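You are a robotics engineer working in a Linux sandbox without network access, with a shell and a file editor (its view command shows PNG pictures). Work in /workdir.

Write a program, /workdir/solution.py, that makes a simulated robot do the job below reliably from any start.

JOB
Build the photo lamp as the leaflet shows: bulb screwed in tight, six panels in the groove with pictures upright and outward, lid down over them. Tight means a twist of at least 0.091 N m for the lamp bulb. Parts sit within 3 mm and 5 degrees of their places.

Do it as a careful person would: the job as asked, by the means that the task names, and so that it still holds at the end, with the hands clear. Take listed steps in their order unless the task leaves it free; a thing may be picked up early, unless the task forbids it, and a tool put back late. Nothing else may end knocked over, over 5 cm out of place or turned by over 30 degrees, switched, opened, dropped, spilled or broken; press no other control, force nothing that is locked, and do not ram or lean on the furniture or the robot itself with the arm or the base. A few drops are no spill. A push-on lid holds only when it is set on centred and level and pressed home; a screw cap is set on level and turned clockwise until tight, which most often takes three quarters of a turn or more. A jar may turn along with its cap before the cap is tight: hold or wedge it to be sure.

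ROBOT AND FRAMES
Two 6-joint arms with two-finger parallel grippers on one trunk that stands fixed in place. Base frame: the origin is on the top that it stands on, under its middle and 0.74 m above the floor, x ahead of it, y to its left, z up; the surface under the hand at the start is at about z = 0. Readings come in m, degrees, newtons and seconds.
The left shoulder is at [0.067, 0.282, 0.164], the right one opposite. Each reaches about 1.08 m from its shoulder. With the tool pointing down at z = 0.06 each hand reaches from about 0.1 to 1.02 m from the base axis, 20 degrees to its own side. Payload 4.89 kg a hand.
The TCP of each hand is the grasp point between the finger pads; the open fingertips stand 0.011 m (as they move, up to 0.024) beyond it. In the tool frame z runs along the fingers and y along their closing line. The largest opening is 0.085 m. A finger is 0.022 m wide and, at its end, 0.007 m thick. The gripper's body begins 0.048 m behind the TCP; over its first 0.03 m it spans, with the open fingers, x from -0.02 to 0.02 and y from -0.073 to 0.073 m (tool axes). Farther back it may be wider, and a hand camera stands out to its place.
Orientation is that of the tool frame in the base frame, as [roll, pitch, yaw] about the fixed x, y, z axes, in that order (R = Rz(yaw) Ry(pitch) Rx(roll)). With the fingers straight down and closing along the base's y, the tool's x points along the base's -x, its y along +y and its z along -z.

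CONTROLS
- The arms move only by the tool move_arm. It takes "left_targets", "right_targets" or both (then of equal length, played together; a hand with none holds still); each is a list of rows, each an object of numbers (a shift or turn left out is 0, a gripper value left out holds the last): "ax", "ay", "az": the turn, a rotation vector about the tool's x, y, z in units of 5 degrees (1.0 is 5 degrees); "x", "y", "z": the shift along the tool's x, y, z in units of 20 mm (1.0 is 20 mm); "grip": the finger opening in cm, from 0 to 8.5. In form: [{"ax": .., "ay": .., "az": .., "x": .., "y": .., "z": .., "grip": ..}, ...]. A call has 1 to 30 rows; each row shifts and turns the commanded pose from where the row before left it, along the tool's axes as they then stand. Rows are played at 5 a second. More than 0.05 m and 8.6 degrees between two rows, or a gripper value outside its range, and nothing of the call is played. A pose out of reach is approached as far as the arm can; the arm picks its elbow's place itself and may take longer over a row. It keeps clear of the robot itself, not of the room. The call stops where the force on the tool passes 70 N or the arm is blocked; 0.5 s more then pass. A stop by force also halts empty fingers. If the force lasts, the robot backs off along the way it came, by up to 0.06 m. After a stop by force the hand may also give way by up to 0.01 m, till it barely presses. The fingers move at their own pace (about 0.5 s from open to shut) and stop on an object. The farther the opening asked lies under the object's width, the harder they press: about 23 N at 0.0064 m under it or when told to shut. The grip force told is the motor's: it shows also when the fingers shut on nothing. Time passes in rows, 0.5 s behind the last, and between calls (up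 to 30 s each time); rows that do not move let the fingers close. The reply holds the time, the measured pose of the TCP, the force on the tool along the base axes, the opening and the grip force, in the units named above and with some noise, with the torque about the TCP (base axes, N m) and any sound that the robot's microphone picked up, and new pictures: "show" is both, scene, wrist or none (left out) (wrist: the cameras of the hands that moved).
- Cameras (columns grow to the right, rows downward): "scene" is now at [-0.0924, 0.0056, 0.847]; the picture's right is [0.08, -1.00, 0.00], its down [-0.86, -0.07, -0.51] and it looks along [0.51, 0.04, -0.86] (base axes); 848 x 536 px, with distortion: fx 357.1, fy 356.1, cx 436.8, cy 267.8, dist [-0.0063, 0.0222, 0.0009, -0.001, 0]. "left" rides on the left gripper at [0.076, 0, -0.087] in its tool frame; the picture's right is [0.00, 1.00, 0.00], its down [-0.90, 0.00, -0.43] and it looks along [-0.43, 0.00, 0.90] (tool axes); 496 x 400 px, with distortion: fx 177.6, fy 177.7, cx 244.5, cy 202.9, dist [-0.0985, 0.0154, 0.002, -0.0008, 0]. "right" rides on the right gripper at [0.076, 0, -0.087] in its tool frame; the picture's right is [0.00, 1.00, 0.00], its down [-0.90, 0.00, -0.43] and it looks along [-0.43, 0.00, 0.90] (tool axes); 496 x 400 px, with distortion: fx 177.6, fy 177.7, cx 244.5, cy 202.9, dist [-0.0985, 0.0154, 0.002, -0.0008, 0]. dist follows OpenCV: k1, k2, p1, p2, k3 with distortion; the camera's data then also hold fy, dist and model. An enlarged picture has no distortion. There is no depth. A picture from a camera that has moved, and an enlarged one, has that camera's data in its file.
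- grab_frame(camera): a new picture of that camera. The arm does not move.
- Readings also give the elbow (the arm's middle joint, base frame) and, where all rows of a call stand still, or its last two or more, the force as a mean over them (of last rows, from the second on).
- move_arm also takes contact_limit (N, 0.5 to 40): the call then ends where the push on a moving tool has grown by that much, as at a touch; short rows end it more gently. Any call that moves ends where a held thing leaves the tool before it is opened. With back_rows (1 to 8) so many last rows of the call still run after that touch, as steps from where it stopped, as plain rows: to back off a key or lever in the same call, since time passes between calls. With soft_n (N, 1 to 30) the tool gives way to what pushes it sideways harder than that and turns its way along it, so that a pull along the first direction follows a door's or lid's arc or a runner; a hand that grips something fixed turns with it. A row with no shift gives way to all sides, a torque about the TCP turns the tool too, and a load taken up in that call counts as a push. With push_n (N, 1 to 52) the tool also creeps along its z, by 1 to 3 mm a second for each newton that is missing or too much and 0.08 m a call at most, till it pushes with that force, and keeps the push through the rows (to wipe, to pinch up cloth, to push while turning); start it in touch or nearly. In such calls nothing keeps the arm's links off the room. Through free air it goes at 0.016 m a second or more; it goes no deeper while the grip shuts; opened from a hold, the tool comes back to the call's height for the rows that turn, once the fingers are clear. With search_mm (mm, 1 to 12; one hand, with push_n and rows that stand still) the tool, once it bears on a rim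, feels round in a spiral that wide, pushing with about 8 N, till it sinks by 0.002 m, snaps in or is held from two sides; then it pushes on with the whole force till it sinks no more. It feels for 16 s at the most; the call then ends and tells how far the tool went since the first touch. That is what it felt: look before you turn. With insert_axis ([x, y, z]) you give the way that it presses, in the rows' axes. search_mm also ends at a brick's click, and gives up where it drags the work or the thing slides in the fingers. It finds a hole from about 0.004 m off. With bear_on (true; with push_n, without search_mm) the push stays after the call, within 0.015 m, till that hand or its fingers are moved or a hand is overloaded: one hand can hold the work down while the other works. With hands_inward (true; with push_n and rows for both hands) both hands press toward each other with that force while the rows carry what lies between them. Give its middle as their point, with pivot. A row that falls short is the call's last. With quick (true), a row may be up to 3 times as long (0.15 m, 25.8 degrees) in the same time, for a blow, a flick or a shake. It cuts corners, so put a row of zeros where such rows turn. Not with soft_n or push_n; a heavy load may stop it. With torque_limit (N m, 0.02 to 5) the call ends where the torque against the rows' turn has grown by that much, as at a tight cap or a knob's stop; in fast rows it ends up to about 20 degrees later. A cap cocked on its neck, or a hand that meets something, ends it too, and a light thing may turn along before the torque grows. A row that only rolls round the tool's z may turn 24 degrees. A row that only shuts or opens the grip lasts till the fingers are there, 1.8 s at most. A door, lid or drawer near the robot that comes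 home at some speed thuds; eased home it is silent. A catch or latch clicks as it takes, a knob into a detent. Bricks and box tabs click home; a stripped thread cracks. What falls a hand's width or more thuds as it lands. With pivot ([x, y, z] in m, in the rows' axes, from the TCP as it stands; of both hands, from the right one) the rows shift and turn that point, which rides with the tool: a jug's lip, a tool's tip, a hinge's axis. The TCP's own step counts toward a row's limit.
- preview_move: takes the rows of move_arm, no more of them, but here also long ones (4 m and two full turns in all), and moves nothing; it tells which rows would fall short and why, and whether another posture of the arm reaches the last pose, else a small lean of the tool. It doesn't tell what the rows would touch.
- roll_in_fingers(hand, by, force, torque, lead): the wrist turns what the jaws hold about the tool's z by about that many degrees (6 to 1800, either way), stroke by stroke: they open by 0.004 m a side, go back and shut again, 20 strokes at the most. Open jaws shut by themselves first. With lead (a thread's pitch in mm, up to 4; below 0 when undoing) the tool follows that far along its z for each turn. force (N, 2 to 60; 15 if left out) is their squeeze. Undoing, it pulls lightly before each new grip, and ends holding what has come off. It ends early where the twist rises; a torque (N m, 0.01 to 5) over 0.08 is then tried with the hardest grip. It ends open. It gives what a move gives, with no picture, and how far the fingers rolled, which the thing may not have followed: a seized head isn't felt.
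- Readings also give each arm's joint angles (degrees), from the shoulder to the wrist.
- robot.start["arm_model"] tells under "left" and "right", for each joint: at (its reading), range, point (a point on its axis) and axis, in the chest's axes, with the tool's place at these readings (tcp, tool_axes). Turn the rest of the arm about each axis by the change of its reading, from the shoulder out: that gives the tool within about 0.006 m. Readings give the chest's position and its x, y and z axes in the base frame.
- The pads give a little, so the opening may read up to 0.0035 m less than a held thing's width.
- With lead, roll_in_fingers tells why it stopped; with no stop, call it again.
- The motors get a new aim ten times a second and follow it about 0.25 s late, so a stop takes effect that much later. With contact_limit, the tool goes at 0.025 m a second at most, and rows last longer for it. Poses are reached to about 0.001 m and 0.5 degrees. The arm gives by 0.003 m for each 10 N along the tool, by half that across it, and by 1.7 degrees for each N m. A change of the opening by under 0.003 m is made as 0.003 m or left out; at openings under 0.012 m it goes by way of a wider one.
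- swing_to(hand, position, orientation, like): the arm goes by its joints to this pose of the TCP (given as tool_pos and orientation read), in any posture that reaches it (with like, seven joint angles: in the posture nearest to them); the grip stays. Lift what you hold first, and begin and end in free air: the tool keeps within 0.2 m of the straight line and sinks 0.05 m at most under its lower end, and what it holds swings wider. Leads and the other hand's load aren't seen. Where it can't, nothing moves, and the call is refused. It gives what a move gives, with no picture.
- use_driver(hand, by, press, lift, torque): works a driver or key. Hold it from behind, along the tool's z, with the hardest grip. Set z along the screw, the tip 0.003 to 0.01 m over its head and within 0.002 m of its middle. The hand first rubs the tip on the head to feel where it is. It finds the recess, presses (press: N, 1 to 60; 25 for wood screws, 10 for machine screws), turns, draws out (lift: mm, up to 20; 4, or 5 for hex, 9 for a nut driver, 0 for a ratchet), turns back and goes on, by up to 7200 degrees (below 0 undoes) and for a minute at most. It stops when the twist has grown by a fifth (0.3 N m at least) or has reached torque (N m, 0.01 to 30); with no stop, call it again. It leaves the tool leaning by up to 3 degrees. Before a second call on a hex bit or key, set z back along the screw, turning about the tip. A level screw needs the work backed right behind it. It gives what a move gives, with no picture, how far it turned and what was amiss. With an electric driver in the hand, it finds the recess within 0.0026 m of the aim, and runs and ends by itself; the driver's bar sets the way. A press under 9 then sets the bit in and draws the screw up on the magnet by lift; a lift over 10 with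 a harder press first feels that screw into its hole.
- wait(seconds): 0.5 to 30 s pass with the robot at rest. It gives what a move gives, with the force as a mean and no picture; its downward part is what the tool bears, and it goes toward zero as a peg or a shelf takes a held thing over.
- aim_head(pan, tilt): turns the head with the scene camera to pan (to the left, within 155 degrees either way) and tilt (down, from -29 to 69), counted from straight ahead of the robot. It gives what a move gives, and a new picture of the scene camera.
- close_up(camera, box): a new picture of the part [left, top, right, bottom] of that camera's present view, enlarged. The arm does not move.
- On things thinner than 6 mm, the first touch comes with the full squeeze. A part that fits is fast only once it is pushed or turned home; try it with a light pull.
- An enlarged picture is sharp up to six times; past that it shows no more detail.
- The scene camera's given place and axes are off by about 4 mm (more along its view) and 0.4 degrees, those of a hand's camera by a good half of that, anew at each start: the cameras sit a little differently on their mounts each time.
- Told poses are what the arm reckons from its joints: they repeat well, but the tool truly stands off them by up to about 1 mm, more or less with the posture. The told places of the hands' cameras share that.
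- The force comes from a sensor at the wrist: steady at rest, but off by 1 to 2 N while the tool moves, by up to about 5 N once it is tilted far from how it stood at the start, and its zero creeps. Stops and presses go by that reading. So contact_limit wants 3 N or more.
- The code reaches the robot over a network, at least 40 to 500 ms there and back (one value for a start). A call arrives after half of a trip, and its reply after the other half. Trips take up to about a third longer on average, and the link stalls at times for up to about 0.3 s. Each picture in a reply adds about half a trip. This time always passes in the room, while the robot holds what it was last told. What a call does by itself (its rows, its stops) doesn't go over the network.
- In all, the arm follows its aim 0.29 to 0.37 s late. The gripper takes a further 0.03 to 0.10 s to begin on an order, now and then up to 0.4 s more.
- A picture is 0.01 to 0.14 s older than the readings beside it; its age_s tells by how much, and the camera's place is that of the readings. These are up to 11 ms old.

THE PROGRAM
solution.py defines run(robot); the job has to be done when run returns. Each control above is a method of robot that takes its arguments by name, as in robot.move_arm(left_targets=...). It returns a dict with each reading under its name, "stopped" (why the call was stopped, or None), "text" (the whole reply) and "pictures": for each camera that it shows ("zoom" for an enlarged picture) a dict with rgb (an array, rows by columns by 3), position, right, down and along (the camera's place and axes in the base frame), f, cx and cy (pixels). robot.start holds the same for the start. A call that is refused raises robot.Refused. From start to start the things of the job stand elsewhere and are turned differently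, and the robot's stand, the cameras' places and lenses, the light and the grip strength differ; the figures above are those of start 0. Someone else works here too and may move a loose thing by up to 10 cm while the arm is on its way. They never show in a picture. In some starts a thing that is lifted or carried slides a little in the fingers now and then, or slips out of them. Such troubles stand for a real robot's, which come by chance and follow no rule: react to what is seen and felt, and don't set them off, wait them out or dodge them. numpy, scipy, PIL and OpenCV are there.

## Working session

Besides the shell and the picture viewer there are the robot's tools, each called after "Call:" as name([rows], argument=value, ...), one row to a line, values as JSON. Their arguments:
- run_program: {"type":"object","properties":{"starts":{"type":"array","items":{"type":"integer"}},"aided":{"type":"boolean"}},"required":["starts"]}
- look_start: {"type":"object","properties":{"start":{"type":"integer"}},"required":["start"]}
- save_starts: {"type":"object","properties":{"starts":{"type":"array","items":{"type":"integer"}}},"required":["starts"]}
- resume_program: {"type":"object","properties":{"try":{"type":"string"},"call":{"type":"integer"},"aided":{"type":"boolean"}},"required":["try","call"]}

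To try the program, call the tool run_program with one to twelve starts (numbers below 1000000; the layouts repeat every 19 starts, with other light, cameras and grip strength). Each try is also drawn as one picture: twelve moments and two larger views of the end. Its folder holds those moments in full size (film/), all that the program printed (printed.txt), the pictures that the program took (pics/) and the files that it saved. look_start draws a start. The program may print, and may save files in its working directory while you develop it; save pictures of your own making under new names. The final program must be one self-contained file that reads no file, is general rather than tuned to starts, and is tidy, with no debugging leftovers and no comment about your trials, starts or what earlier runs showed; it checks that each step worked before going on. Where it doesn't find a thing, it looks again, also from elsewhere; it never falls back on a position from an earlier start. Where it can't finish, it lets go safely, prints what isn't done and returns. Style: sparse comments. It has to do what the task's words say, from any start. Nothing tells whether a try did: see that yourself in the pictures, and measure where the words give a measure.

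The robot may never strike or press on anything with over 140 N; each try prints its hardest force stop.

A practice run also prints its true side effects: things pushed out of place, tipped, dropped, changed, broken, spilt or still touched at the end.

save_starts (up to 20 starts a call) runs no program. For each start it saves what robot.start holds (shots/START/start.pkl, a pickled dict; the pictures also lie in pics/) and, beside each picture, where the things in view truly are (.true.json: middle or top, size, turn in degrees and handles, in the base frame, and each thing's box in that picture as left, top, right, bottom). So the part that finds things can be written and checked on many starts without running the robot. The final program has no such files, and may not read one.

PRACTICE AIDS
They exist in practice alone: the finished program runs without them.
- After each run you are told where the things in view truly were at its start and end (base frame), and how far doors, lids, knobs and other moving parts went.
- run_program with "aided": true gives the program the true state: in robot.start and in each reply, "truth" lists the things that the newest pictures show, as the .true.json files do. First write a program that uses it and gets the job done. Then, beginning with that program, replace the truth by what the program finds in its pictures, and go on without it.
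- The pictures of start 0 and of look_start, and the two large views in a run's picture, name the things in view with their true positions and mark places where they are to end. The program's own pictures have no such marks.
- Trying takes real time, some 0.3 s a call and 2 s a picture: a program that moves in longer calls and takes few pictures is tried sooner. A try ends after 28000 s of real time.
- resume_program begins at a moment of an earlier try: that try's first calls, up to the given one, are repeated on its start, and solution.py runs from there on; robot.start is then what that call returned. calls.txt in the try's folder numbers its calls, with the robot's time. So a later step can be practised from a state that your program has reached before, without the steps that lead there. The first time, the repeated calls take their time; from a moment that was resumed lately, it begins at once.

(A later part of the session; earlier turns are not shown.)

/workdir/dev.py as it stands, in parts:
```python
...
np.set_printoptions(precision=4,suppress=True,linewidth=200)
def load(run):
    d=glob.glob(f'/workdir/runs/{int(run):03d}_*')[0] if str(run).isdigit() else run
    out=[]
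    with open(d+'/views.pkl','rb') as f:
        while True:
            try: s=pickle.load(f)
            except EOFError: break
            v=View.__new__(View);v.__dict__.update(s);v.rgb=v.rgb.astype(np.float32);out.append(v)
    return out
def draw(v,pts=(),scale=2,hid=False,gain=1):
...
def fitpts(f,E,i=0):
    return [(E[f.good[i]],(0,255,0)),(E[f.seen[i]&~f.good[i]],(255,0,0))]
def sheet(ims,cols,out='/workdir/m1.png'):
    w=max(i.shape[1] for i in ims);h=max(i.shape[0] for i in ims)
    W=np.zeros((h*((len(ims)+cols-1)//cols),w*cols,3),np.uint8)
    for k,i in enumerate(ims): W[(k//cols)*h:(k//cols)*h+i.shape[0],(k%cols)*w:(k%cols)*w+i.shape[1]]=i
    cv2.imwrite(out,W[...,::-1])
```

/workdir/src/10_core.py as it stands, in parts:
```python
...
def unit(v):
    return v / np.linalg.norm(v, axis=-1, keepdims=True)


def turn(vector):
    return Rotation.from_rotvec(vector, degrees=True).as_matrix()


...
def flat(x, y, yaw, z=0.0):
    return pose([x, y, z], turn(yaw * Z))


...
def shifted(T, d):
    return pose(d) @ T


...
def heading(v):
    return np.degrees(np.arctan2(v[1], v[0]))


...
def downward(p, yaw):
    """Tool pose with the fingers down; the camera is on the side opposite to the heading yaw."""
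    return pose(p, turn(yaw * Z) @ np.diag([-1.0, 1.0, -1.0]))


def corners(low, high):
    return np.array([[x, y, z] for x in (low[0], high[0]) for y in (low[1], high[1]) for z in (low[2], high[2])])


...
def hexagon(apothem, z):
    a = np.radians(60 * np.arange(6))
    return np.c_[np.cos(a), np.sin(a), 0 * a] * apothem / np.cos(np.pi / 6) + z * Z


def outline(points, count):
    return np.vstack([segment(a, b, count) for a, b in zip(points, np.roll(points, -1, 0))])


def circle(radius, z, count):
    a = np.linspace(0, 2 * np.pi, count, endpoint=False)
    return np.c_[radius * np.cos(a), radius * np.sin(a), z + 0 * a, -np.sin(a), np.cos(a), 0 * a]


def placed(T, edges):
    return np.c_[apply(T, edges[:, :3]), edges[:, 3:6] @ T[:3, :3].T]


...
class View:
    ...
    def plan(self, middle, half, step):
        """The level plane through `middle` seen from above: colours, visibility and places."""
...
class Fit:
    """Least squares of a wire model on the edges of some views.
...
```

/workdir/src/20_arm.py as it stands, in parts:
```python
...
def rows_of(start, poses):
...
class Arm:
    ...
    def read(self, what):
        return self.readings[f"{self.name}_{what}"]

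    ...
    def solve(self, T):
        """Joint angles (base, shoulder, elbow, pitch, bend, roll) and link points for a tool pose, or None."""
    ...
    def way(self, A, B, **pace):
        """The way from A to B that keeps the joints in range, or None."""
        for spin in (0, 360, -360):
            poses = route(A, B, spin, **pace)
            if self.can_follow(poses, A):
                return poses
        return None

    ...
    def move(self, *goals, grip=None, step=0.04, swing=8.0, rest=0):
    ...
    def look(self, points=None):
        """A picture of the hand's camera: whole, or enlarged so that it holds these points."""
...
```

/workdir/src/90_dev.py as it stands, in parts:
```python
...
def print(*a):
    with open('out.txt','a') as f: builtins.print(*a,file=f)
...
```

View /workdir/m1.png

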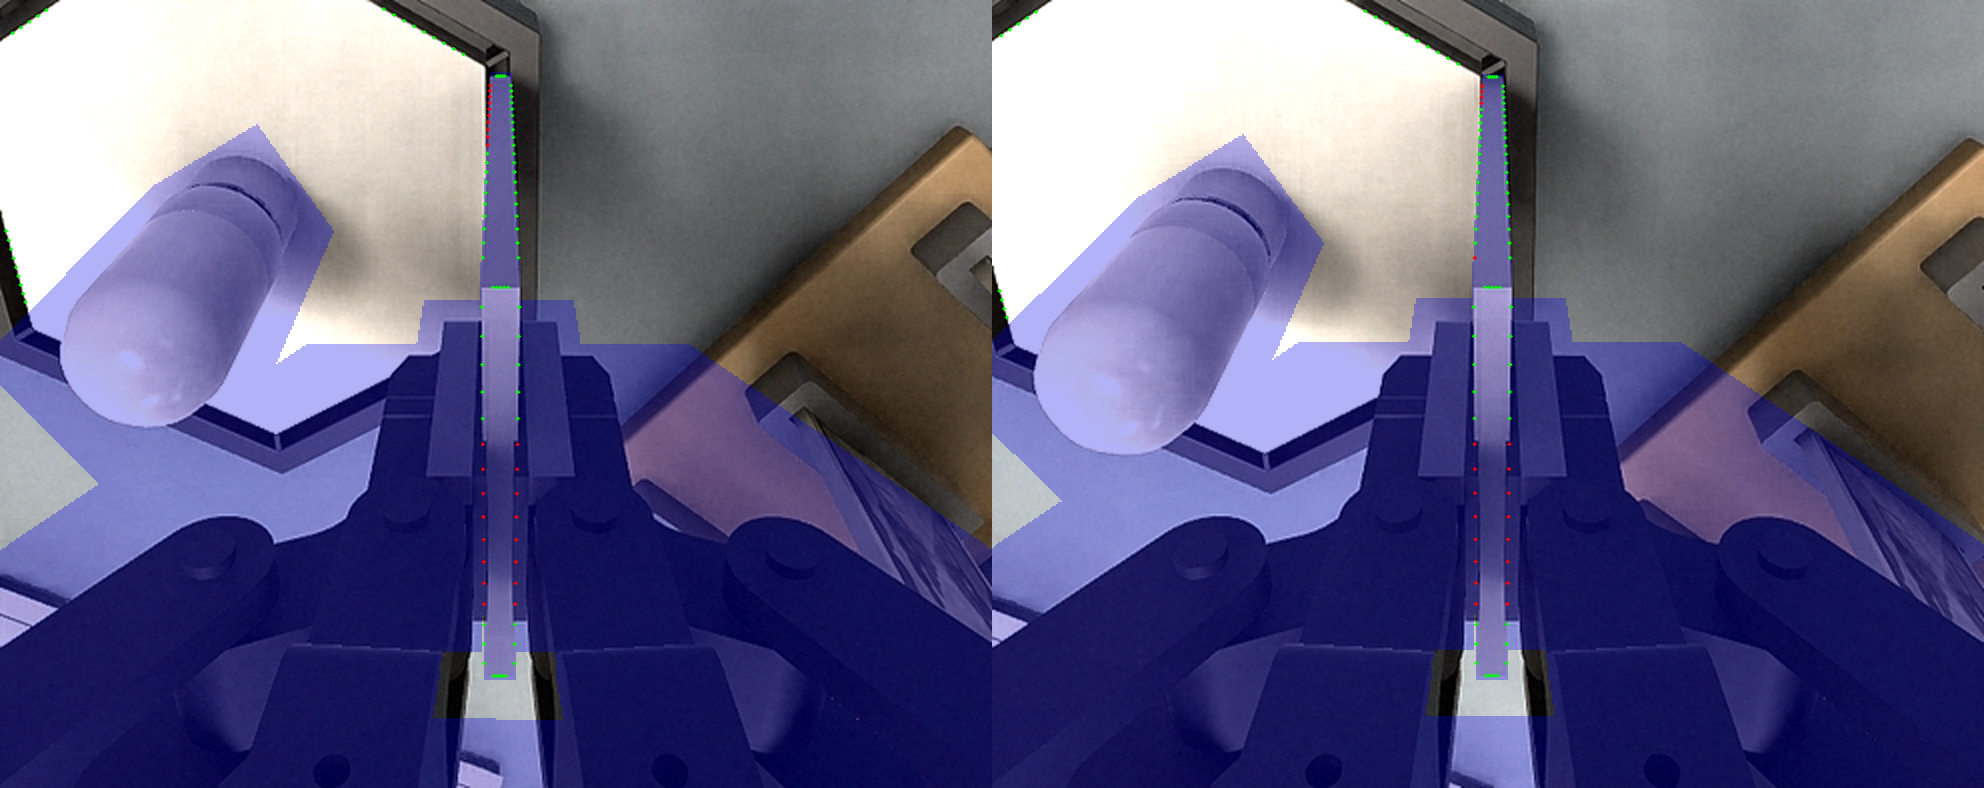

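```bash
cd /workdir; cat > exp.py <<'EOF'
def run(robot):
    rd=dict(robot.start)
    L,R=Arm(robot,'left',rd),Arm(robot,'right',rd)
    for a in (L,R):
        a.move(shifted(a.aim,(max(.35-a.aim[2,3],0))*Z))
    L.move(downward([.33,.13,.35],0)); R.move(downward([.33,-.2,.35],0))
    L.look();R.look()
    T={}
    for h in ('left','right'):
        for t in robot.grab_frame(camera=h)['truth']: T[t['name']]=t
    pickle.dump(T,open('truth.pkl','wb'))
    lid=np.array(T['photo lamp lid']['centre']);bulb=np.array(T['lamp bulb']['centre']);board=np.array(T['panel board']['centre'])
    L.move(downward(board*[1,1,0]+[.05,-.03,.24],0)); L.look(board+corners([-.08,-.1,0],[.08,.1,.09]))
    L.move(downward([.4,.25,.5],0))
    for name,p,z in (('lid',lid,.045),('bulb',bulb,.03)):
        s=f'{name} r={np.linalg.norm((p-R.root)[:2]):.3f} '
        base=R.solve(downward(p,0))[0][0]
        for d in (-170,-135,-90,-45,0,45,90,135,170):
            G=downward([p[0],p[1],z],base+d);w=R.way(R.aim,G,step=.1,swing=20)
            if w is None: s+=f' {d}:none';continue
            r=robot.preview_move(right_targets=rows_of(R.aim,w))
            s+=f' {d}:'+r['text'][:150].replace('\n','|')+'\n'
        print(s)
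    R.move(downward([max(bulb[0]+.04,.3),bulb[1],.15],0),rest=1);R.look(bulb+corners([-.04]*3,[.04]*3))
    R.move(downward([max(lid[0]+.07,.33),lid[1],.18],0),rest=1);R.look(lid+corners([-.08,-.08,-.02],[.08,.08,.02]))
EOF
cat src/10_core.py src/20_arm.py src/90_dev.py exp.py > solution.py
```

```text
(no output)
```

Call:
run_program(starts=[17], aided=true)

```text
start 17: the program crashed; ended at 12 s after 11 calls; force stops 0; side effects: none; picture: runs/006_start17/film.png
truly, at the start (base frame, m): photo lamp base middle [0.285, -0.041, 0.02], turned 108.0 degrees; photo panel middle [0.188, 0.218, 0.054], turned -88.0 degrees; photo panel middle [0.24, 0.22, 0.054], turned -88.0 degrees; photo panel middle [0.297, 0.222, 0.054], turned -88.0 degrees; photo panel middle [0.191, 0.118, 0.054], turned -88.0 degrees; photo panel middle [0.244, 0.12, 0.054], turned -88.0 degrees; photo panel middle [0.301, 0.122, 0.054], turned -88.0 degrees; photo lamp lid middle [0.22, -0.346, 0.026], turned -23.0 degrees; lamp bulb middle [0.296, -0.221, 0.022], turned -82.0 degrees; photo lamp leaflet middle [0.508, -0.108, 0.133], turned -85.0 degrees; panel board middle [0.242, 0.17, 0.012], turned -88.0 degrees; lid board middle [0.259, -0.267, 0.012], turned -89.0 degrees
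truly, at the end (base frame, m): photo lamp base middle [0.285, -0.041, 0.02], turned 108.0 degrees; photo panel middle [0.188, 0.218, 0.054], turned -88.0 degrees; photo panel middle [0.24, 0.22, 0.054], turned -88.0 degrees; photo panel middle [0.297, 0.222, 0.054], turned -88.0 degrees; photo panel middle [0.191, 0.118, 0.054], turned -88.0 degrees; photo panel middle [0.244, 0.12, 0.054], turned -88.0 degrees; photo panel middle [0.301, 0.122, 0.054], turned -88.0 degrees; photo lamp lid middle [0.22, -0.346, 0.026], turned -23.0 degrees; lamp bulb middle [0.296, -0.221, 0.022], turned -82.0 degrees; photo lamp leaflet middle [0.508, -0.108, 0.133], turned -85.0 degrees; lid board middle [0.259, -0.267, 0.012], turned -89.0 degrees
Traceback (most recent call last):
  File "solution.py", line 425, in run
    base=R.solve(downward(p,0))[0][0]
         ~~~~~~~~~~~~~~~~~~~~~~^^^
TypeError: 'NoneType' object is not subscriptable
```

```bash
cd /workdir; d=$(ls -d runs/* | tail -1); echo $d; grep -v "  go\|  look" $d/out.txt | cut -c1-300
```

```text
runs/006_start17
```

```bash
cd /workdir; python3 - <<'EOF'
s=open('exp.py').read()
a=s.index("    for name,p,z in");b=s.index("    R.move(downward([max(bulb")
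s=s[:a]+'''    p=lid;out=unit((p-R.root)*[1,1,0]);base=heading(out)
    for tilt in (0,10,20):
        for d in (-180,-135,-90,-45,0,45,90,135):
            G=downward([p[0],p[1],.05],base+d);G[:3,:3]=turn(tilt*np.cross(Z,out))@G[:3,:3]
            w=R.way(R.aim,G,step=.1,swing=20)
            if w is None: print(tilt,d,'none');continue
            r=robot.preview_move(right_targets=rows_of(R.aim,w))
            print(tilt,d,R.solve(G)[0].round(),{k:v for k,v in r.items() if k not in('truth','pictures','text','stopped')})
    print(r['text'])
'''+s[b:]
open('exp.py','w').write(s)
EOF
cat src/10_core.py src/20_arm.py src/90_dev.py exp.py > solution.py
```

```text
(no output)
```

Call:
run_program(starts=[17], aided=true)

```text
start 17: the program ran to its end; ended at 20 s after 30 calls; force stops 0; side effects: none; picture: runs/007_start17/film.png
truly, at the start (base frame, m): photo lamp base middle [0.285, -0.041, 0.02], turned 108.0 degrees; photo panel middle [0.188, 0.218, 0.054], turned -88.0 degrees; photo panel middle [0.24, 0.22, 0.054], turned -88.0 degrees; photo panel middle [0.297, 0.222, 0.054], turned -88.0 degrees; photo panel middle [0.191, 0.118, 0.054], turned -88.0 degrees; photo panel middle [0.244, 0.12, 0.054], turned -88.0 degrees; photo panel middle [0.301, 0.122, 0.054], turned -88.0 degrees; photo lamp lid middle [0.22, -0.346, 0.026], turned -23.0 degrees; lamp bulb middle [0.296, -0.221, 0.022], turned -82.0 degrees; photo lamp leaflet middle [0.508, -0.108, 0.133], turned -85.0 degrees; panel board middle [0.242, 0.17, 0.012], turned -88.0 degrees; lid board middle [0.259, -0.267, 0.012], turned -89.0 degrees
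truly, at the end (base frame, m): photo lamp base middle [0.285, -0.041, 0.02], turned 108.0 degrees; photo panel middle [0.188, 0.218, 0.054], turned -88.0 degrees; photo panel middle [0.24, 0.22, 0.054], turned -88.0 degrees; photo panel middle [0.297, 0.222, 0.054], turned -88.0 degrees; photo panel middle [0.191, 0.118, 0.054], turned -88.0 degrees; photo panel middle [0.244, 0.12, 0.054], turned -88.0 degrees; photo panel middle [0.301, 0.122, 0.054], turned -88.0 degrees; photo lamp lid middle [0.22, -0.346, 0.026], turned -23.0 degrees; lamp bulb middle [0.296, -0.221, 0.022], turned -82.0 degrees; lid board middle [0.259, -0.267, 0.012], turned -89.0 degrees; photo lamp leaflet middle [0.508, -0.108, 0.133], turned -85.0 degrees
```

```bash
cd /workdir; d=$(ls -d runs/* | tail -1); echo $d; grep -v "  go\|  look" $d/out.txt | cut -c1-330
```

```text
runs/007_start17
0 -180 none
0 -135 none
0 -90 none
0 -45 none
0 0 none
0 45 none
0 90 none
0 135 none
10 -180 [-13. -39. 158. 111.  96. 143.] {'every row is in reach': ''}
10 -135 [-13. -39. 158. 111.  96.  98.] {'right hand would fall short': "row 6 (row 6: the arm would meet the robot's body; short by 0.017 m and 5.0 degrees; no clear posture reaches the last pose from here; it does with the tool turned by [5.0, 14.0, -2.0] degrees about the base axes)"}
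10 -90 [-13. -39. 158. 111.  96.  53.] {'every row is in reach': ''}
10 -45 [-13. -39. 158. 111.  96.   8.] {'right hand would fall short': "row 4 (row 4: the arm would meet the robot's body; short by 0.047 m and 3.0 degrees; no clear posture reaches the last pose from here; it does with the tool turned by [-14.0, 5.0, 2.0] degrees about the base axes)"}
10 0 [-13. -39. 158. 111.  96. -37.] {'every row is in reach': ''}
10 45 [-13. -39. 158. 111.  96. -82.] {'right hand would fall short': "row 4 (row 4: the arm would meet the robot's body; short by 0.022 m and 4.0 degrees; no clear posture reaches the last pose from here; it does with the tool turned by [-14.0, 5.0, 2.0] degrees about the base axes)"}
10 90 [ -13.  -39.  158.  111.   96. -127.] {'every row is in reach': ''}
10 135 none
20 -180 [ -6. -26. 153. 110. 100. 150.] {'every row is in reach': ''}
20 -135 [ -6. -26. 153. 110. 100. 105.] {'every row is in reach': ''}
20 -90 [ -6. -26. 153. 110. 100.  60.] {'every row is in reach': ''}
20 -45 [ -6. -26. 153. 110. 100.  15.] {'every row is in reach': ''}
20 0 [ -6. -26. 153. 110. 100. -30.] {'every row is in reach': ''}
20 45 [ -6. -26. 153. 110. 100. -75.] {'every row is in reach': ''}
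20 90 [  -6.  -26.  153.  110.  100. -120.] {'every row is in reach': ''}
20 135 [  -6.  -26.  153.  110.  100. -165.] {'every row is in reach': ''}
every row is in reach
```

```bash
cd /workdir
python3 - <<'EOF'
s=open('exp.py').read()
a=s.index("    p=lid;out");b=s.index("    R.move(downward([max(bulb")
s=s[:a]+s[b:]
s+='''    R.move(downward([max(lid[0]+.1,.36),lid[1]+.06,.12],-20),rest=1);R.look(lid+corners([-.08,-.08,-.02],[.08,.08,.02]))
'''
open('exp.py','w').write(s)
EOF
cat src/10_core.py src/20_arm.py src/90_dev.py exp.py > solution.py
```

```text
(no output)
```

Call:
run_program(starts=[0,1,4,8,12,18], aided=true)

```text
start 0: the program ran to its end; ended at 16 s after 17 calls; force stops 0; side effects: none; picture: runs/008_start0/film.png
truly, at the start (base frame, m): photo lamp base middle [0.227, 0.008, 0.02], turned -19.0 degrees; photo panel middle [0.142, 0.278, 0.054], turned -92.0 degrees; photo panel middle [0.194, 0.276, 0.054], turned -92.0 degrees; photo panel middle [0.252, 0.274, 0.054], turned -92.0 degrees; photo panel middle [0.138, 0.178, 0.054], turned -92.0 degrees; photo panel middle [0.19, 0.176, 0.054], turned -92.0 degrees; photo panel middle [0.248, 0.174, 0.054], turned -92.0 degrees; photo lamp lid middle [0.153, -0.249, 0.026], turned -4.0 degrees; lamp bulb middle [0.142, -0.13, 0.043], turned -89.0 degrees; photo lamp leaflet middle [0.489, -0.004, 0.133], turned -83.0 degrees; panel board middle [0.193, 0.226, 0.012], turned -92.0 degrees; lid board middle [0.188, -0.224, 0.012], turned -89.0 degrees
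truly, at the end (base frame, m): photo lamp base middle [0.227, 0.008, 0.02], turned -19.0 degrees; photo panel middle [0.142, 0.278, 0.054], turned -92.0 degrees; photo panel middle [0.194, 0.276, 0.054], turned -92.0 degrees; photo panel middle [0.252, 0.274, 0.054], turned -92.0 degrees; photo panel middle [0.138, 0.178, 0.054], turned -92.0 degrees; photo panel middle [0.19, 0.176, 0.054], turned -92.0 degrees; photo panel middle [0.248, 0.174, 0.054], turned -92.0 degrees; photo lamp lid middle [0.153, -0.249, 0.026], turned -4.0 degrees; lamp bulb middle [0.142, -0.13, 0.043], turned -89.0 degrees; lid board middle [0.188, -0.224, 0.012], turned -89.0 degrees; photo lamp leaflet middle [0.489, -0.004, 0.133], turned -83.0 degrees

start 1: the program ran to its end; ended at 17 s after 17 calls; force stops 0; side effects: none; picture: runs/008_start1/film.png
truly, at the start (base frame, m): photo lamp base middle [0.271, -0.186, 0.02], turned 146.0 degrees; photo panel middle [0.189, 0.077, 0.054], turned -92.0 degrees; photo panel middle [0.242, 0.075, 0.054], turned -92.0 degrees; photo panel middle [0.299, 0.073, 0.054], turned -92.0 degrees; photo panel middle [0.186, -0.023, 0.054], turned -92.0 degrees; photo panel middle [0.238, -0.025, 0.054], turned -92.0 degrees; photo panel middle [0.295, -0.027, 0.054], turned -92.0 degrees; photo lamp lid middle [0.229, -0.521, 0.026], turned -73.0 degrees; photo lamp leaflet middle [0.495, -0.088, 0.133], turned -92.0 degrees; folded cleaning cloth middle [0.89, 0.21, 0.13], turned 180.0 degrees; panel board middle [0.24, 0.025, 0.012], turned -92.0 degrees; lid board middle [0.222, -0.423, 0.012], turned -92.0 degrees
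truly, at the end (base frame, m): photo lamp base middle [0.271, -0.186, 0.02], turned 146.0 degrees; photo panel middle [0.189, 0.077, 0.054], turned -92.0 degrees; photo panel middle [0.242, 0.075, 0.054], turned -92.0 degrees; photo panel middle [0.299, 0.073, 0.054], turned -92.0 degrees; photo panel middle [0.186, -0.023, 0.054], turned -92.0 degrees; photo panel middle [0.238, -0.025, 0.054], turned -92.0 degrees; photo panel middle [0.295, -0.027, 0.054], turned -92.0 degrees; photo lamp lid middle [0.229, -0.521, 0.026], turned -73.0 degrees; lamp bulb middle [0.18, -0.326, 0.043], turned -92.0 degrees; lid board middle [0.222, -0.423, 0.012], turned -92.0 degrees; photo lamp leaflet middle [0.495, -0.088, 0.133], turned -92.0 degrees

start 4: the program ran to its end; ended at 20 s after 17 calls; force stops 0; side effects: none; picture: runs/008_start4/film.png
truly, at the start (base frame, m): photo lamp base middle [0.282, -0.043, 0.02], turned 9.0 degrees; photo panel middle [0.225, 0.204, 0.054], turned -93.0 degrees; photo panel middle [0.278, 0.201, 0.054], turned -93.0 degrees; photo panel middle [0.335, 0.199, 0.054], turned -93.0 degrees; photo panel middle [0.22, 0.104, 0.054], turned -93.0 degrees; photo panel middle [0.273, 0.101, 0.054], turned -93.0 degrees; photo panel middle [0.33, 0.099, 0.054], turned -93.0 degrees; photo lamp lid middle [0.333, -0.374, 0.025], turned 34.0 degrees; lamp bulb middle [0.29, -0.232, 0.022], turned 12.0 degrees; photo lamp leaflet middle [0.554, -0.107, 0.133], turned -93.0 degrees; lid board middle [0.293, -0.279, 0.012], turned -87.0 degrees; folded cleaning cloth middle [0.94, 0.36, 0.13], turned 180.0 degrees
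truly, at the end (base frame, m): photo lamp base middle [0.282, -0.043, 0.02], turned 9.0 degrees; photo panel middle [0.225, 0.204, 0.054], turned -93.0 degrees; photo panel middle [0.278, 0.201, 0.054], turned -93.0 degrees; photo panel middle [0.335, 0.199, 0.054], turned -93.0 degrees; photo panel middle [0.22, 0.104, 0.054], turned -93.0 degrees; photo panel middle [0.273, 0.101, 0.054], turned -93.0 degrees; photo panel middle [0.33, 0.099, 0.054], turned -93.0 degrees; photo lamp lid middle [0.333, -0.374, 0.025], turned 34.0 degrees; lamp bulb middle [0.29, -0.232, 0.022], turned 12.0 degrees; lid board middle [0.293, -0.279, 0.012], turned -87.0 degrees; photo lamp leaflet middle [0.554, -0.107, 0.133], turned -93.0 degrees

start 8: the program ran to its end; ended at 16 s after 17 calls; force stops 0; side effects: none; picture: runs/008_start8/film.png
truly, at the start (base frame, m): photo lamp base middle [0.339, -0.134, 0.02], turned -7.0 degrees; photo panel middle [0.217, 0.112, 0.054], turned -80.0 degrees; photo panel middle [0.269, 0.121, 0.054], turned -80.0 degrees; photo panel middle [0.326, 0.131, 0.054], turned -80.0 degrees; photo panel middle [0.235, 0.014, 0.054], turned -80.0 degrees; photo panel middle [0.287, 0.023, 0.054], turned -80.0 degrees; photo panel middle [0.343, 0.033, 0.054], turned -80.0 degrees; photo lamp lid middle [0.298, -0.474, 0.026], turned -52.0 degrees; lamp bulb middle [0.278, -0.333, 0.022], turned -129.0 degrees; photo lamp leaflet middle [0.571, -0.18, 0.133], turned -97.0 degrees; lid board middle [0.308, -0.407, 0.012], turned -70.0 degrees; panel board middle [0.278, 0.072, 0.012], turned -80.0 degrees
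truly, at the end (base frame, m): photo lamp base middle [0.339, -0.134, 0.02], turned -7.0 degrees; photo panel middle [0.217, 0.112, 0.054], turned -80.0 degrees; photo panel middle [0.269, 0.121, 0.054], turned -80.0 degrees; photo panel middle [0.326, 0.131, 0.054], turned -80.0 degrees; photo panel middle [0.235, 0.014, 0.054], turned -80.0 degrees; photo panel middle [0.287, 0.023, 0.054], turned -80.0 degrees; photo panel middle [0.343, 0.033, 0.054], turned -80.0 degrees; photo lamp lid middle [0.298, -0.474, 0.026], turned -52.0 degrees; lamp bulb middle [0.278, -0.333, 0.022], turned -129.0 degrees; lid board middle [0.308, -0.407, 0.012], turned -70.0 degrees; photo lamp leaflet middle [0.571, -0.18, 0.133], turned -97.0 degrees

start 12: the program ran to its end; ended at 23 s after 17 calls; force stops 0; side effects: none; picture: runs/008_start12/film.png
truly, at the start (base frame, m): photo lamp base middle [0.318, -0.009, 0.02], turned -17.0 degrees; photo panel middle [0.24, 0.277, 0.054], turned -94.0 degrees; photo panel middle [0.293, 0.273, 0.054], turned -94.0 degrees; photo panel middle [0.35, 0.269, 0.054], turned -94.0 degrees; photo panel middle [0.233, 0.177, 0.054], turned -94.0 degrees; photo panel middle [0.286, 0.173, 0.054], turned -94.0 degrees; photo panel middle [0.343, 0.169, 0.054], turned -94.0 degrees; photo lamp lid middle [0.345, -0.327, 0.024], turned 83.0 degrees; lamp bulb middle [0.297, -0.212, 0.022], turned -64.0 degrees; photo lamp leaflet middle [0.551, -0.058, 0.133], turned -91.0 degrees; folded cleaning cloth middle [0.94, 0.41, 0.13], turned 180.0 degrees
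truly, at the end (base frame, m): photo lamp base middle [0.318, -0.009, 0.02], turned -17.0 degrees; photo panel middle [0.24, 0.277, 0.054], turned -94.0 degrees; photo panel middle [0.293, 0.273, 0.054], turned -94.0 degrees; photo panel middle [0.35, 0.269, 0.054], turned -94.0 degrees; photo panel middle [0.233, 0.177, 0.054], turned -94.0 degrees; photo panel middle [0.286, 0.173, 0.054], turned -94.0 degrees; photo panel middle [0.343, 0.169, 0.054], turned -94.0 degrees; photo lamp lid middle [0.345, -0.327, 0.024], turned 83.0 degrees; lamp bulb middle [0.297, -0.212, 0.022], turned -64.0 degrees; lid board middle [0.29, -0.22, 0.012], turned -90.0 degrees; photo lamp leaflet middle [0.551, -0.058, 0.133], turned -91.0 degrees

start 18: the program ran to its end; ended at 16 s after 17 calls; force stops 0; side effects: none; picture: runs/008_start18/film.png
truly, at the start (base frame, m): photo lamp base middle [0.327, -0.053, 0.02], turned -177.0 degrees; photo panel middle [0.228, 0.22, 0.054], turned -81.0 degrees; photo panel middle [0.28, 0.229, 0.054], turned -81.0 degrees; photo panel middle [0.337, 0.238, 0.054], turned -81.0 degrees; photo panel middle [0.244, 0.122, 0.054], turned -81.0 degrees; photo panel middle [0.296, 0.13, 0.054], turned -81.0 degrees; photo panel middle [0.353, 0.139, 0.054], turned -81.0 degrees; photo lamp lid middle [0.229, -0.353, 0.025], turned -112.0 degrees; lamp bulb middle [0.325, -0.185, 0.022], turned 174.0 degrees; photo lamp leaflet middle [0.545, -0.046, 0.133], turned -87.0 degrees; panel board middle [0.288, 0.179, 0.012], turned -81.0 degrees
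truly, at the end (base frame, m): photo lamp base middle [0.327, -0.053, 0.02], turned -177.0 degrees; photo panel middle [0.228, 0.22, 0.054], turned -81.0 degrees; photo panel middle [0.28, 0.229, 0.054], turned -81.0 degrees; photo panel middle [0.337, 0.238, 0.054], turned -81.0 degrees; photo panel middle [0.244, 0.122, 0.054], turned -81.0 degrees; photo panel middle [0.296, 0.13, 0.054], turned -81.0 degrees; photo panel middle [0.353, 0.139, 0.054], turned -81.0 degrees; photo lamp lid middle [0.229, -0.353, 0.025], turned -112.0 degrees; lamp bulb middle [0.325, -0.185, 0.022], turned 174.0 degrees; lid board middle [0.284, -0.277, 0.012], turned -85.0 degrees; photo lamp leaflet middle [0.545, -0.046, 0.133], turned -87.0 degrees
```

```bash
cd /workdir; python3 - <<'EOF'
from dev import *
ims=[]
for r in (9,10,11,12):
    V=load(r); ims+=[draw(V[i],scale=1) for i in (1,2,3,4)]
sheet(ims,4)
EOF
```

```text
Traceback (most recent call last):
  File "<stdin>", line 4, in <module>
  File "/workdir/dev.py", line 5, in load
    d=glob.glob(f'/workdir/runs/{int(run):03d}_*')[0] if str(run).isdigit() else run
      ~~~~~~~~~~~~~~~~~~~~~~~~~~~~~~~~~~~~~~~~~~~~^^^
IndexError: list index out of range
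```

View /workdir/m1.png

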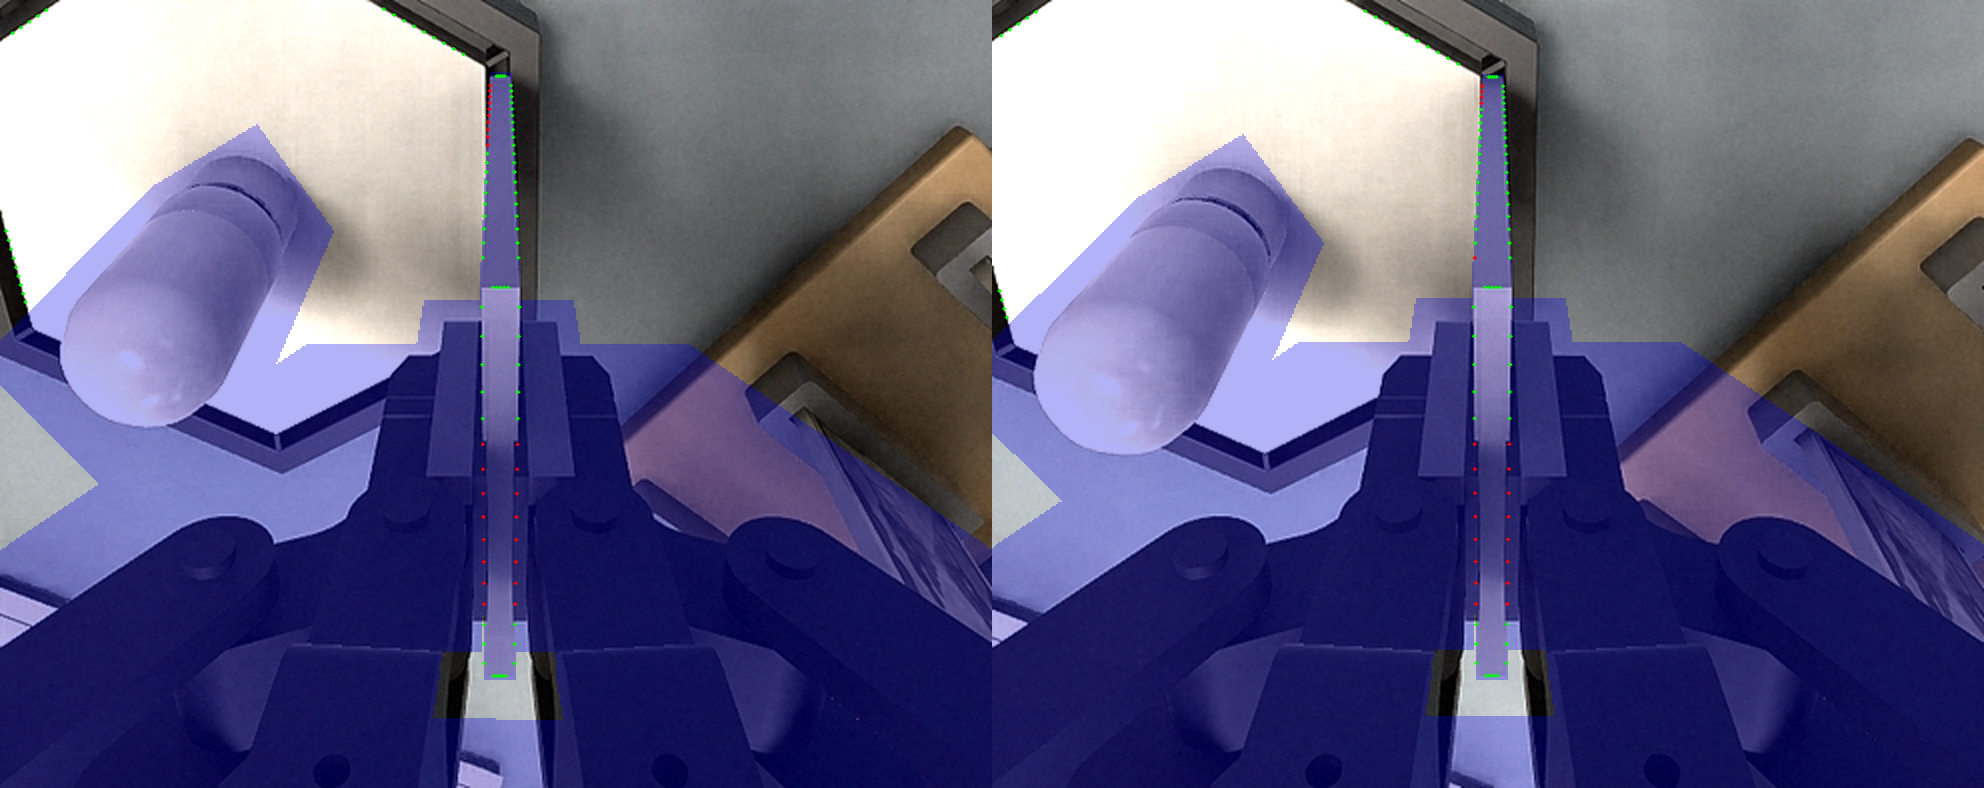

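```bash
cd /workdir; sed -i "s|    d=glob.glob.*|    d=glob.glob(f'/workdir/runs/{int(run):03d}_start{start}')[0]|; s|def load(run):|def load(run,start='*'):|" dev.py
python3 - <<'EOF'
from dev import *
ims=[]
for r in (1,4,12,18):
    V=load(8,r); ims+=[draw(V[i],scale=1) for i in (1,2,3,4)]
sheet(ims,4)
EOF
```

```text
(no output)
```

View /workdir/m1.png

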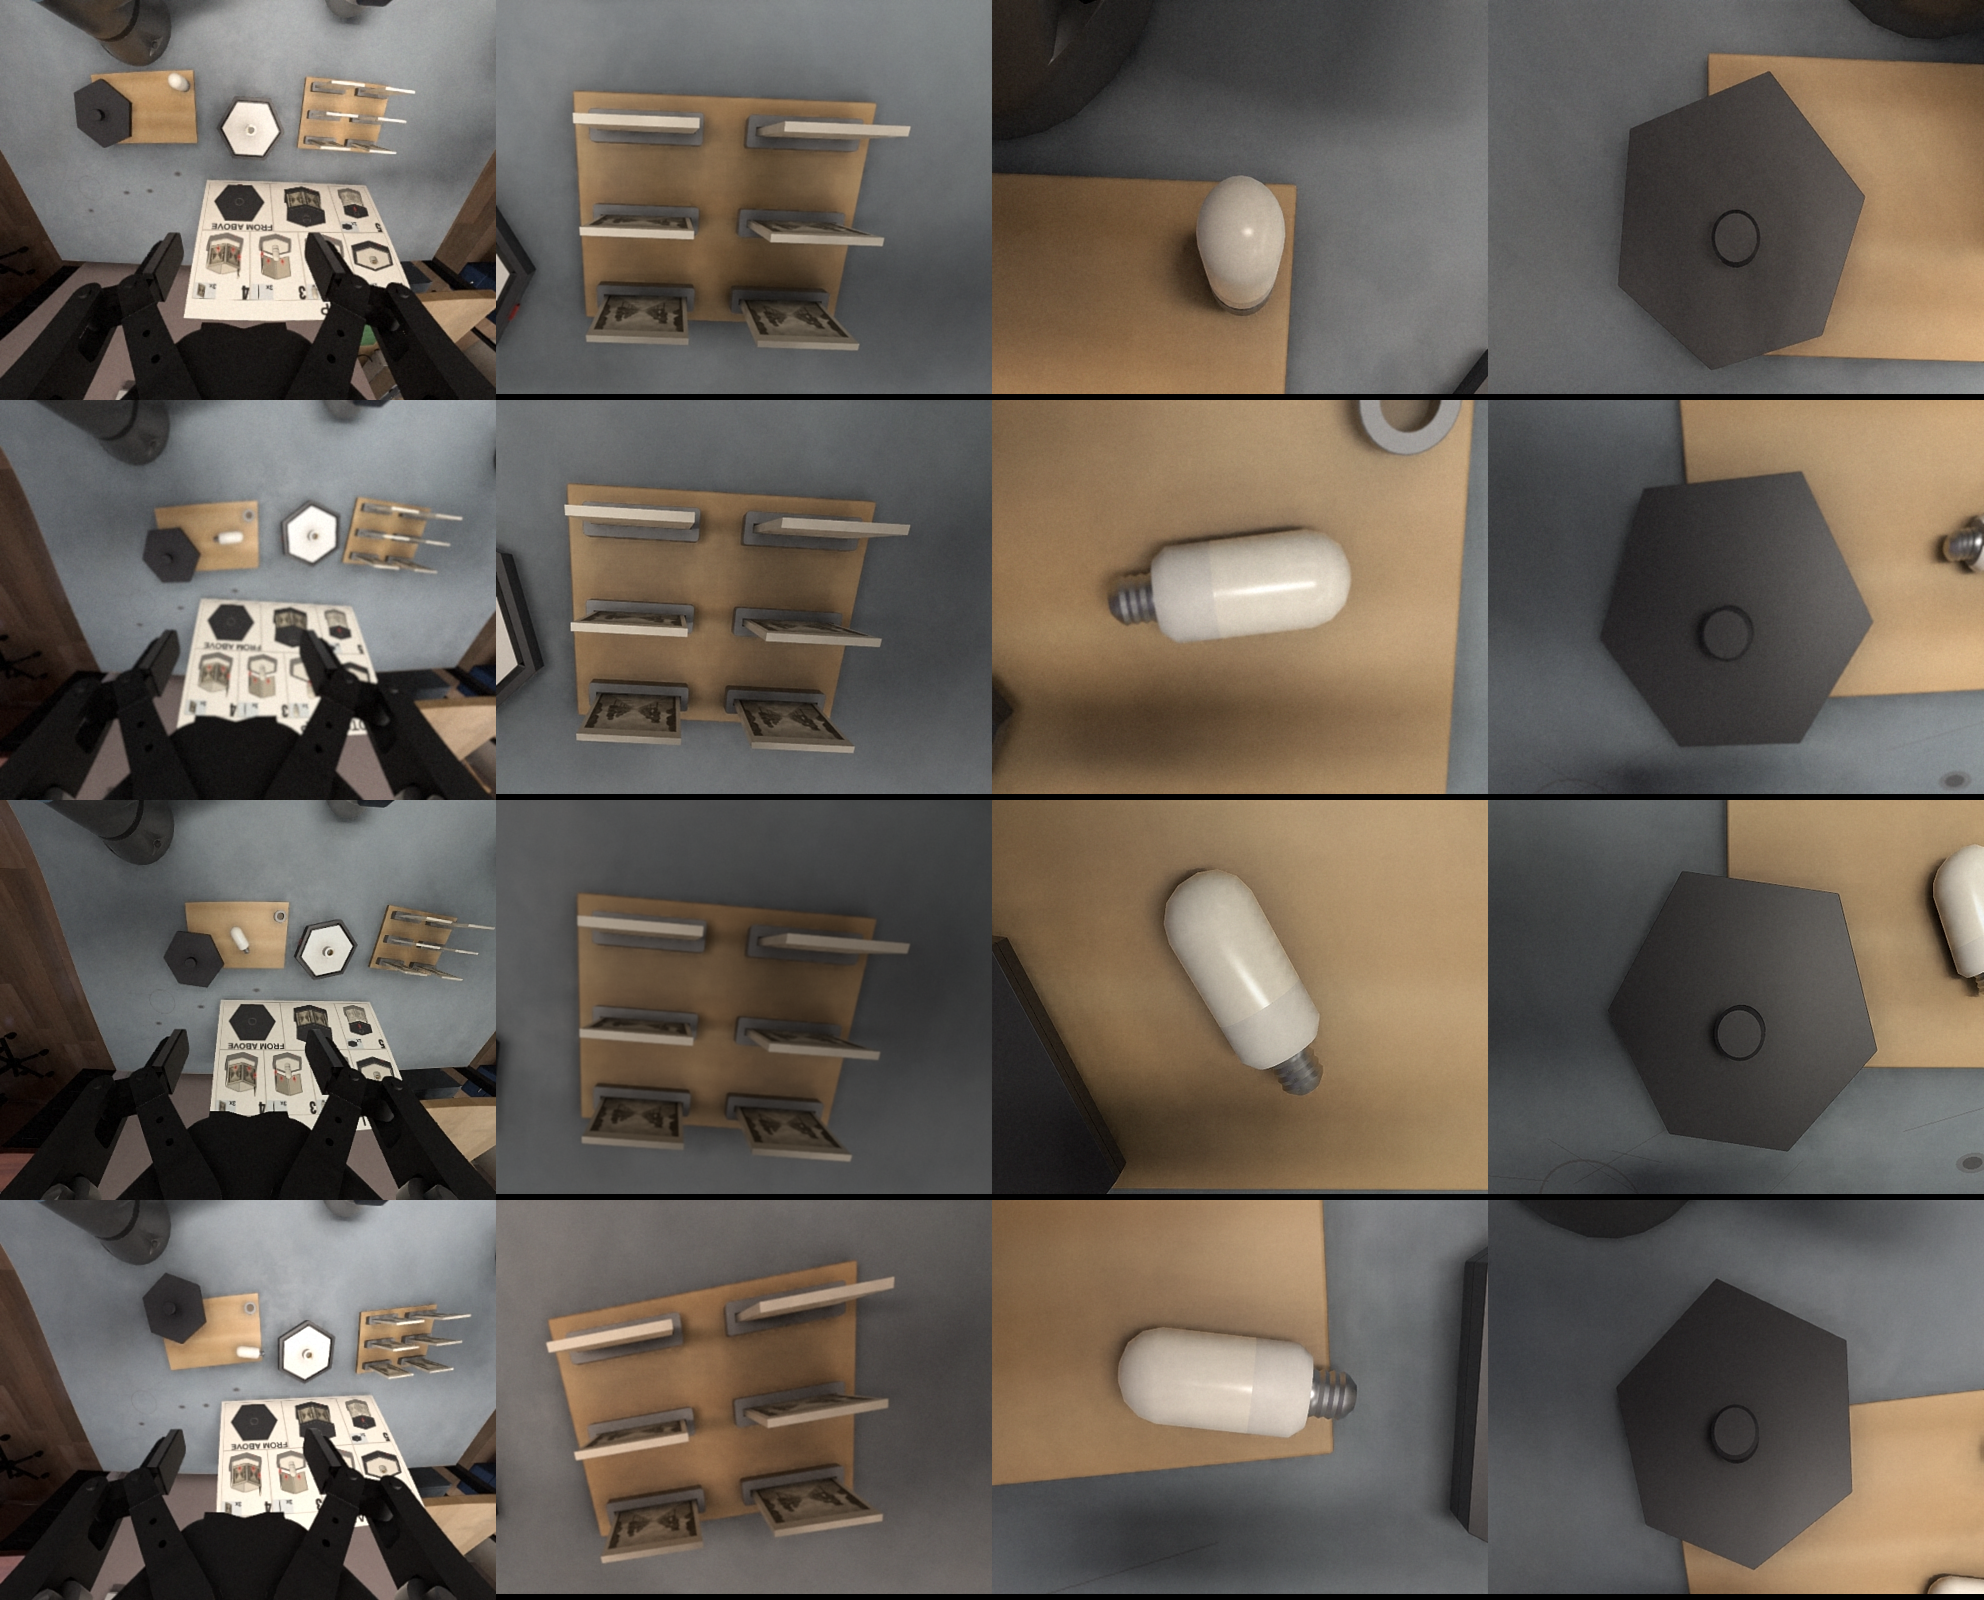

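```bash
cd /workdir; cat > t2.py <<'EOF'
from dev import *
ims=[]
def tr(r,s,n):
    t=pickle.load(open(f'runs/{r:03d}_start{s}/truth.pkl','rb'))[n];return np.array(t['centre']),t['yaw']
def rect(a,b,z,c=(0,0)): return np.array([[a,b,z],[-a,b,z],[-a,-b,z],[a,-b,z]])+[c[0],c[1],0]
for s in (0,1,8):
    V=load(8,s);c,yaw=tr(8,s,'photo lamp lid')
    def m(x,v):
        T=flat(c[0]+x[0],c[1]+x[1],yaw+x[2])
        return placed(T,outline(hexagon(.065+x[3],.025+x[4]),16)),-1
    f=Fit(V[4:6],m,[.003,.003,2,.003,.005],(12,6,3,2));print('lid',f.x*[1e3,1e3,1,1e3,1e3],f.share)
    T=flat(c[0]+f.x[0],c[1]+f.x[1],0)
    def k(x,v): return placed(T,circle(.0105+x[0],.043+x[1],40)),0
    g=Fit(V[4:6],k,[.002,.003],(4,2,2));print(' knob',g.x*1e3,g.share)
v=V[5];ims.append(draw(v,fitpts(f,m(f.x,v)[0],1)+[(placed(T,circle(r,z,30)),(255,255,0)) for r,z in((.0105,.043),(.012,.0415),(.012,.03))],2,gain=2.5))
for s in (0,4,12):
    v=load(8,s)[2];c,yaw=tr(8,s,'panel board');yaw+=90
    v.hidden+=[]
    def m(x,v):
        T=flat(c[0]+x[0],c[1]+x[1],yaw+x[2])
        E=[outline(rect(.075+x[3],.098+x[4],.009),24)]+[outline(rect(.008+x[5],.036+x[6],.023,(i*(.055+x[7]),j*(.05+x[8]))),8) for i in(-1,0,1) for j in(-1,1)]
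        return placed(T,np.vstack(E)),0
    f=Fit([v],m,[.003,.003,2]+[.002]*6,(5,3,2));print('board',f.x*np.r_[1e3,1e3,1,[1e3]*6],f.share)
ims.append(draw(v,fitpts(f,m(f.x,v)[0]),2,gain=2))
v=load(8,18)[3];c,yaw=tr(8,18,'lamp bulb')
im,_,P=v.plan(c,[.025,.045],.0001);im=np.ascontiguousarray(np.clip(im,0,255).astype(np.uint8).transpose(1,0,2))
for k in range(0,900,50): cv2.line(im,(k,0),(k,30 if k%100==0 else 15),(255,0,0));cv2.line(im,(k,235),(k,245),(255,0,0))
for k in range(0,500,50): cv2.line(im,(0,k),(30 if k%100==0 else 15,k),(255,0,0))
ims.append(im)
sheet(ims[:2],2);cv2.imwrite('m2.png',im[...,::-1])
EOF
python3 t2.py
```

```text
lid [-1.246   2.515  -0.1765  1.4023 -5.9323] 0.8468468468468469
 knob [0.6177 0.4372] 0.9555555555555556
lid [ 2.2921 -2.1477 -0.0612  0.1745 -2.1864] 0.9427083333333334
 knob [0.5035 1.7627] 0.8125
lid [-2.0143 -2.4141 -0.4689  0.9393 -4.4014] 0.6927083333333334
 knob [ 0.5805 -0.5924] 0.525
board [-1.6382 -1.2672 -0.4854 -0.3276 -0.8527  1.026  -0.1311 -0.6349  0.0049] 0.8020833333333334
board [ 1.402  -1.0634  0.1561 -0.6819  1.6311 -0.25    2.3334 -1.0968  0.3688] 0.5868055555555556
board [ 0.3802  0.7041 -0.2646 -0.3718 -1.9573  0.5466 -0.6369  1.7804 -0.6653] 0.5833333333333334
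```

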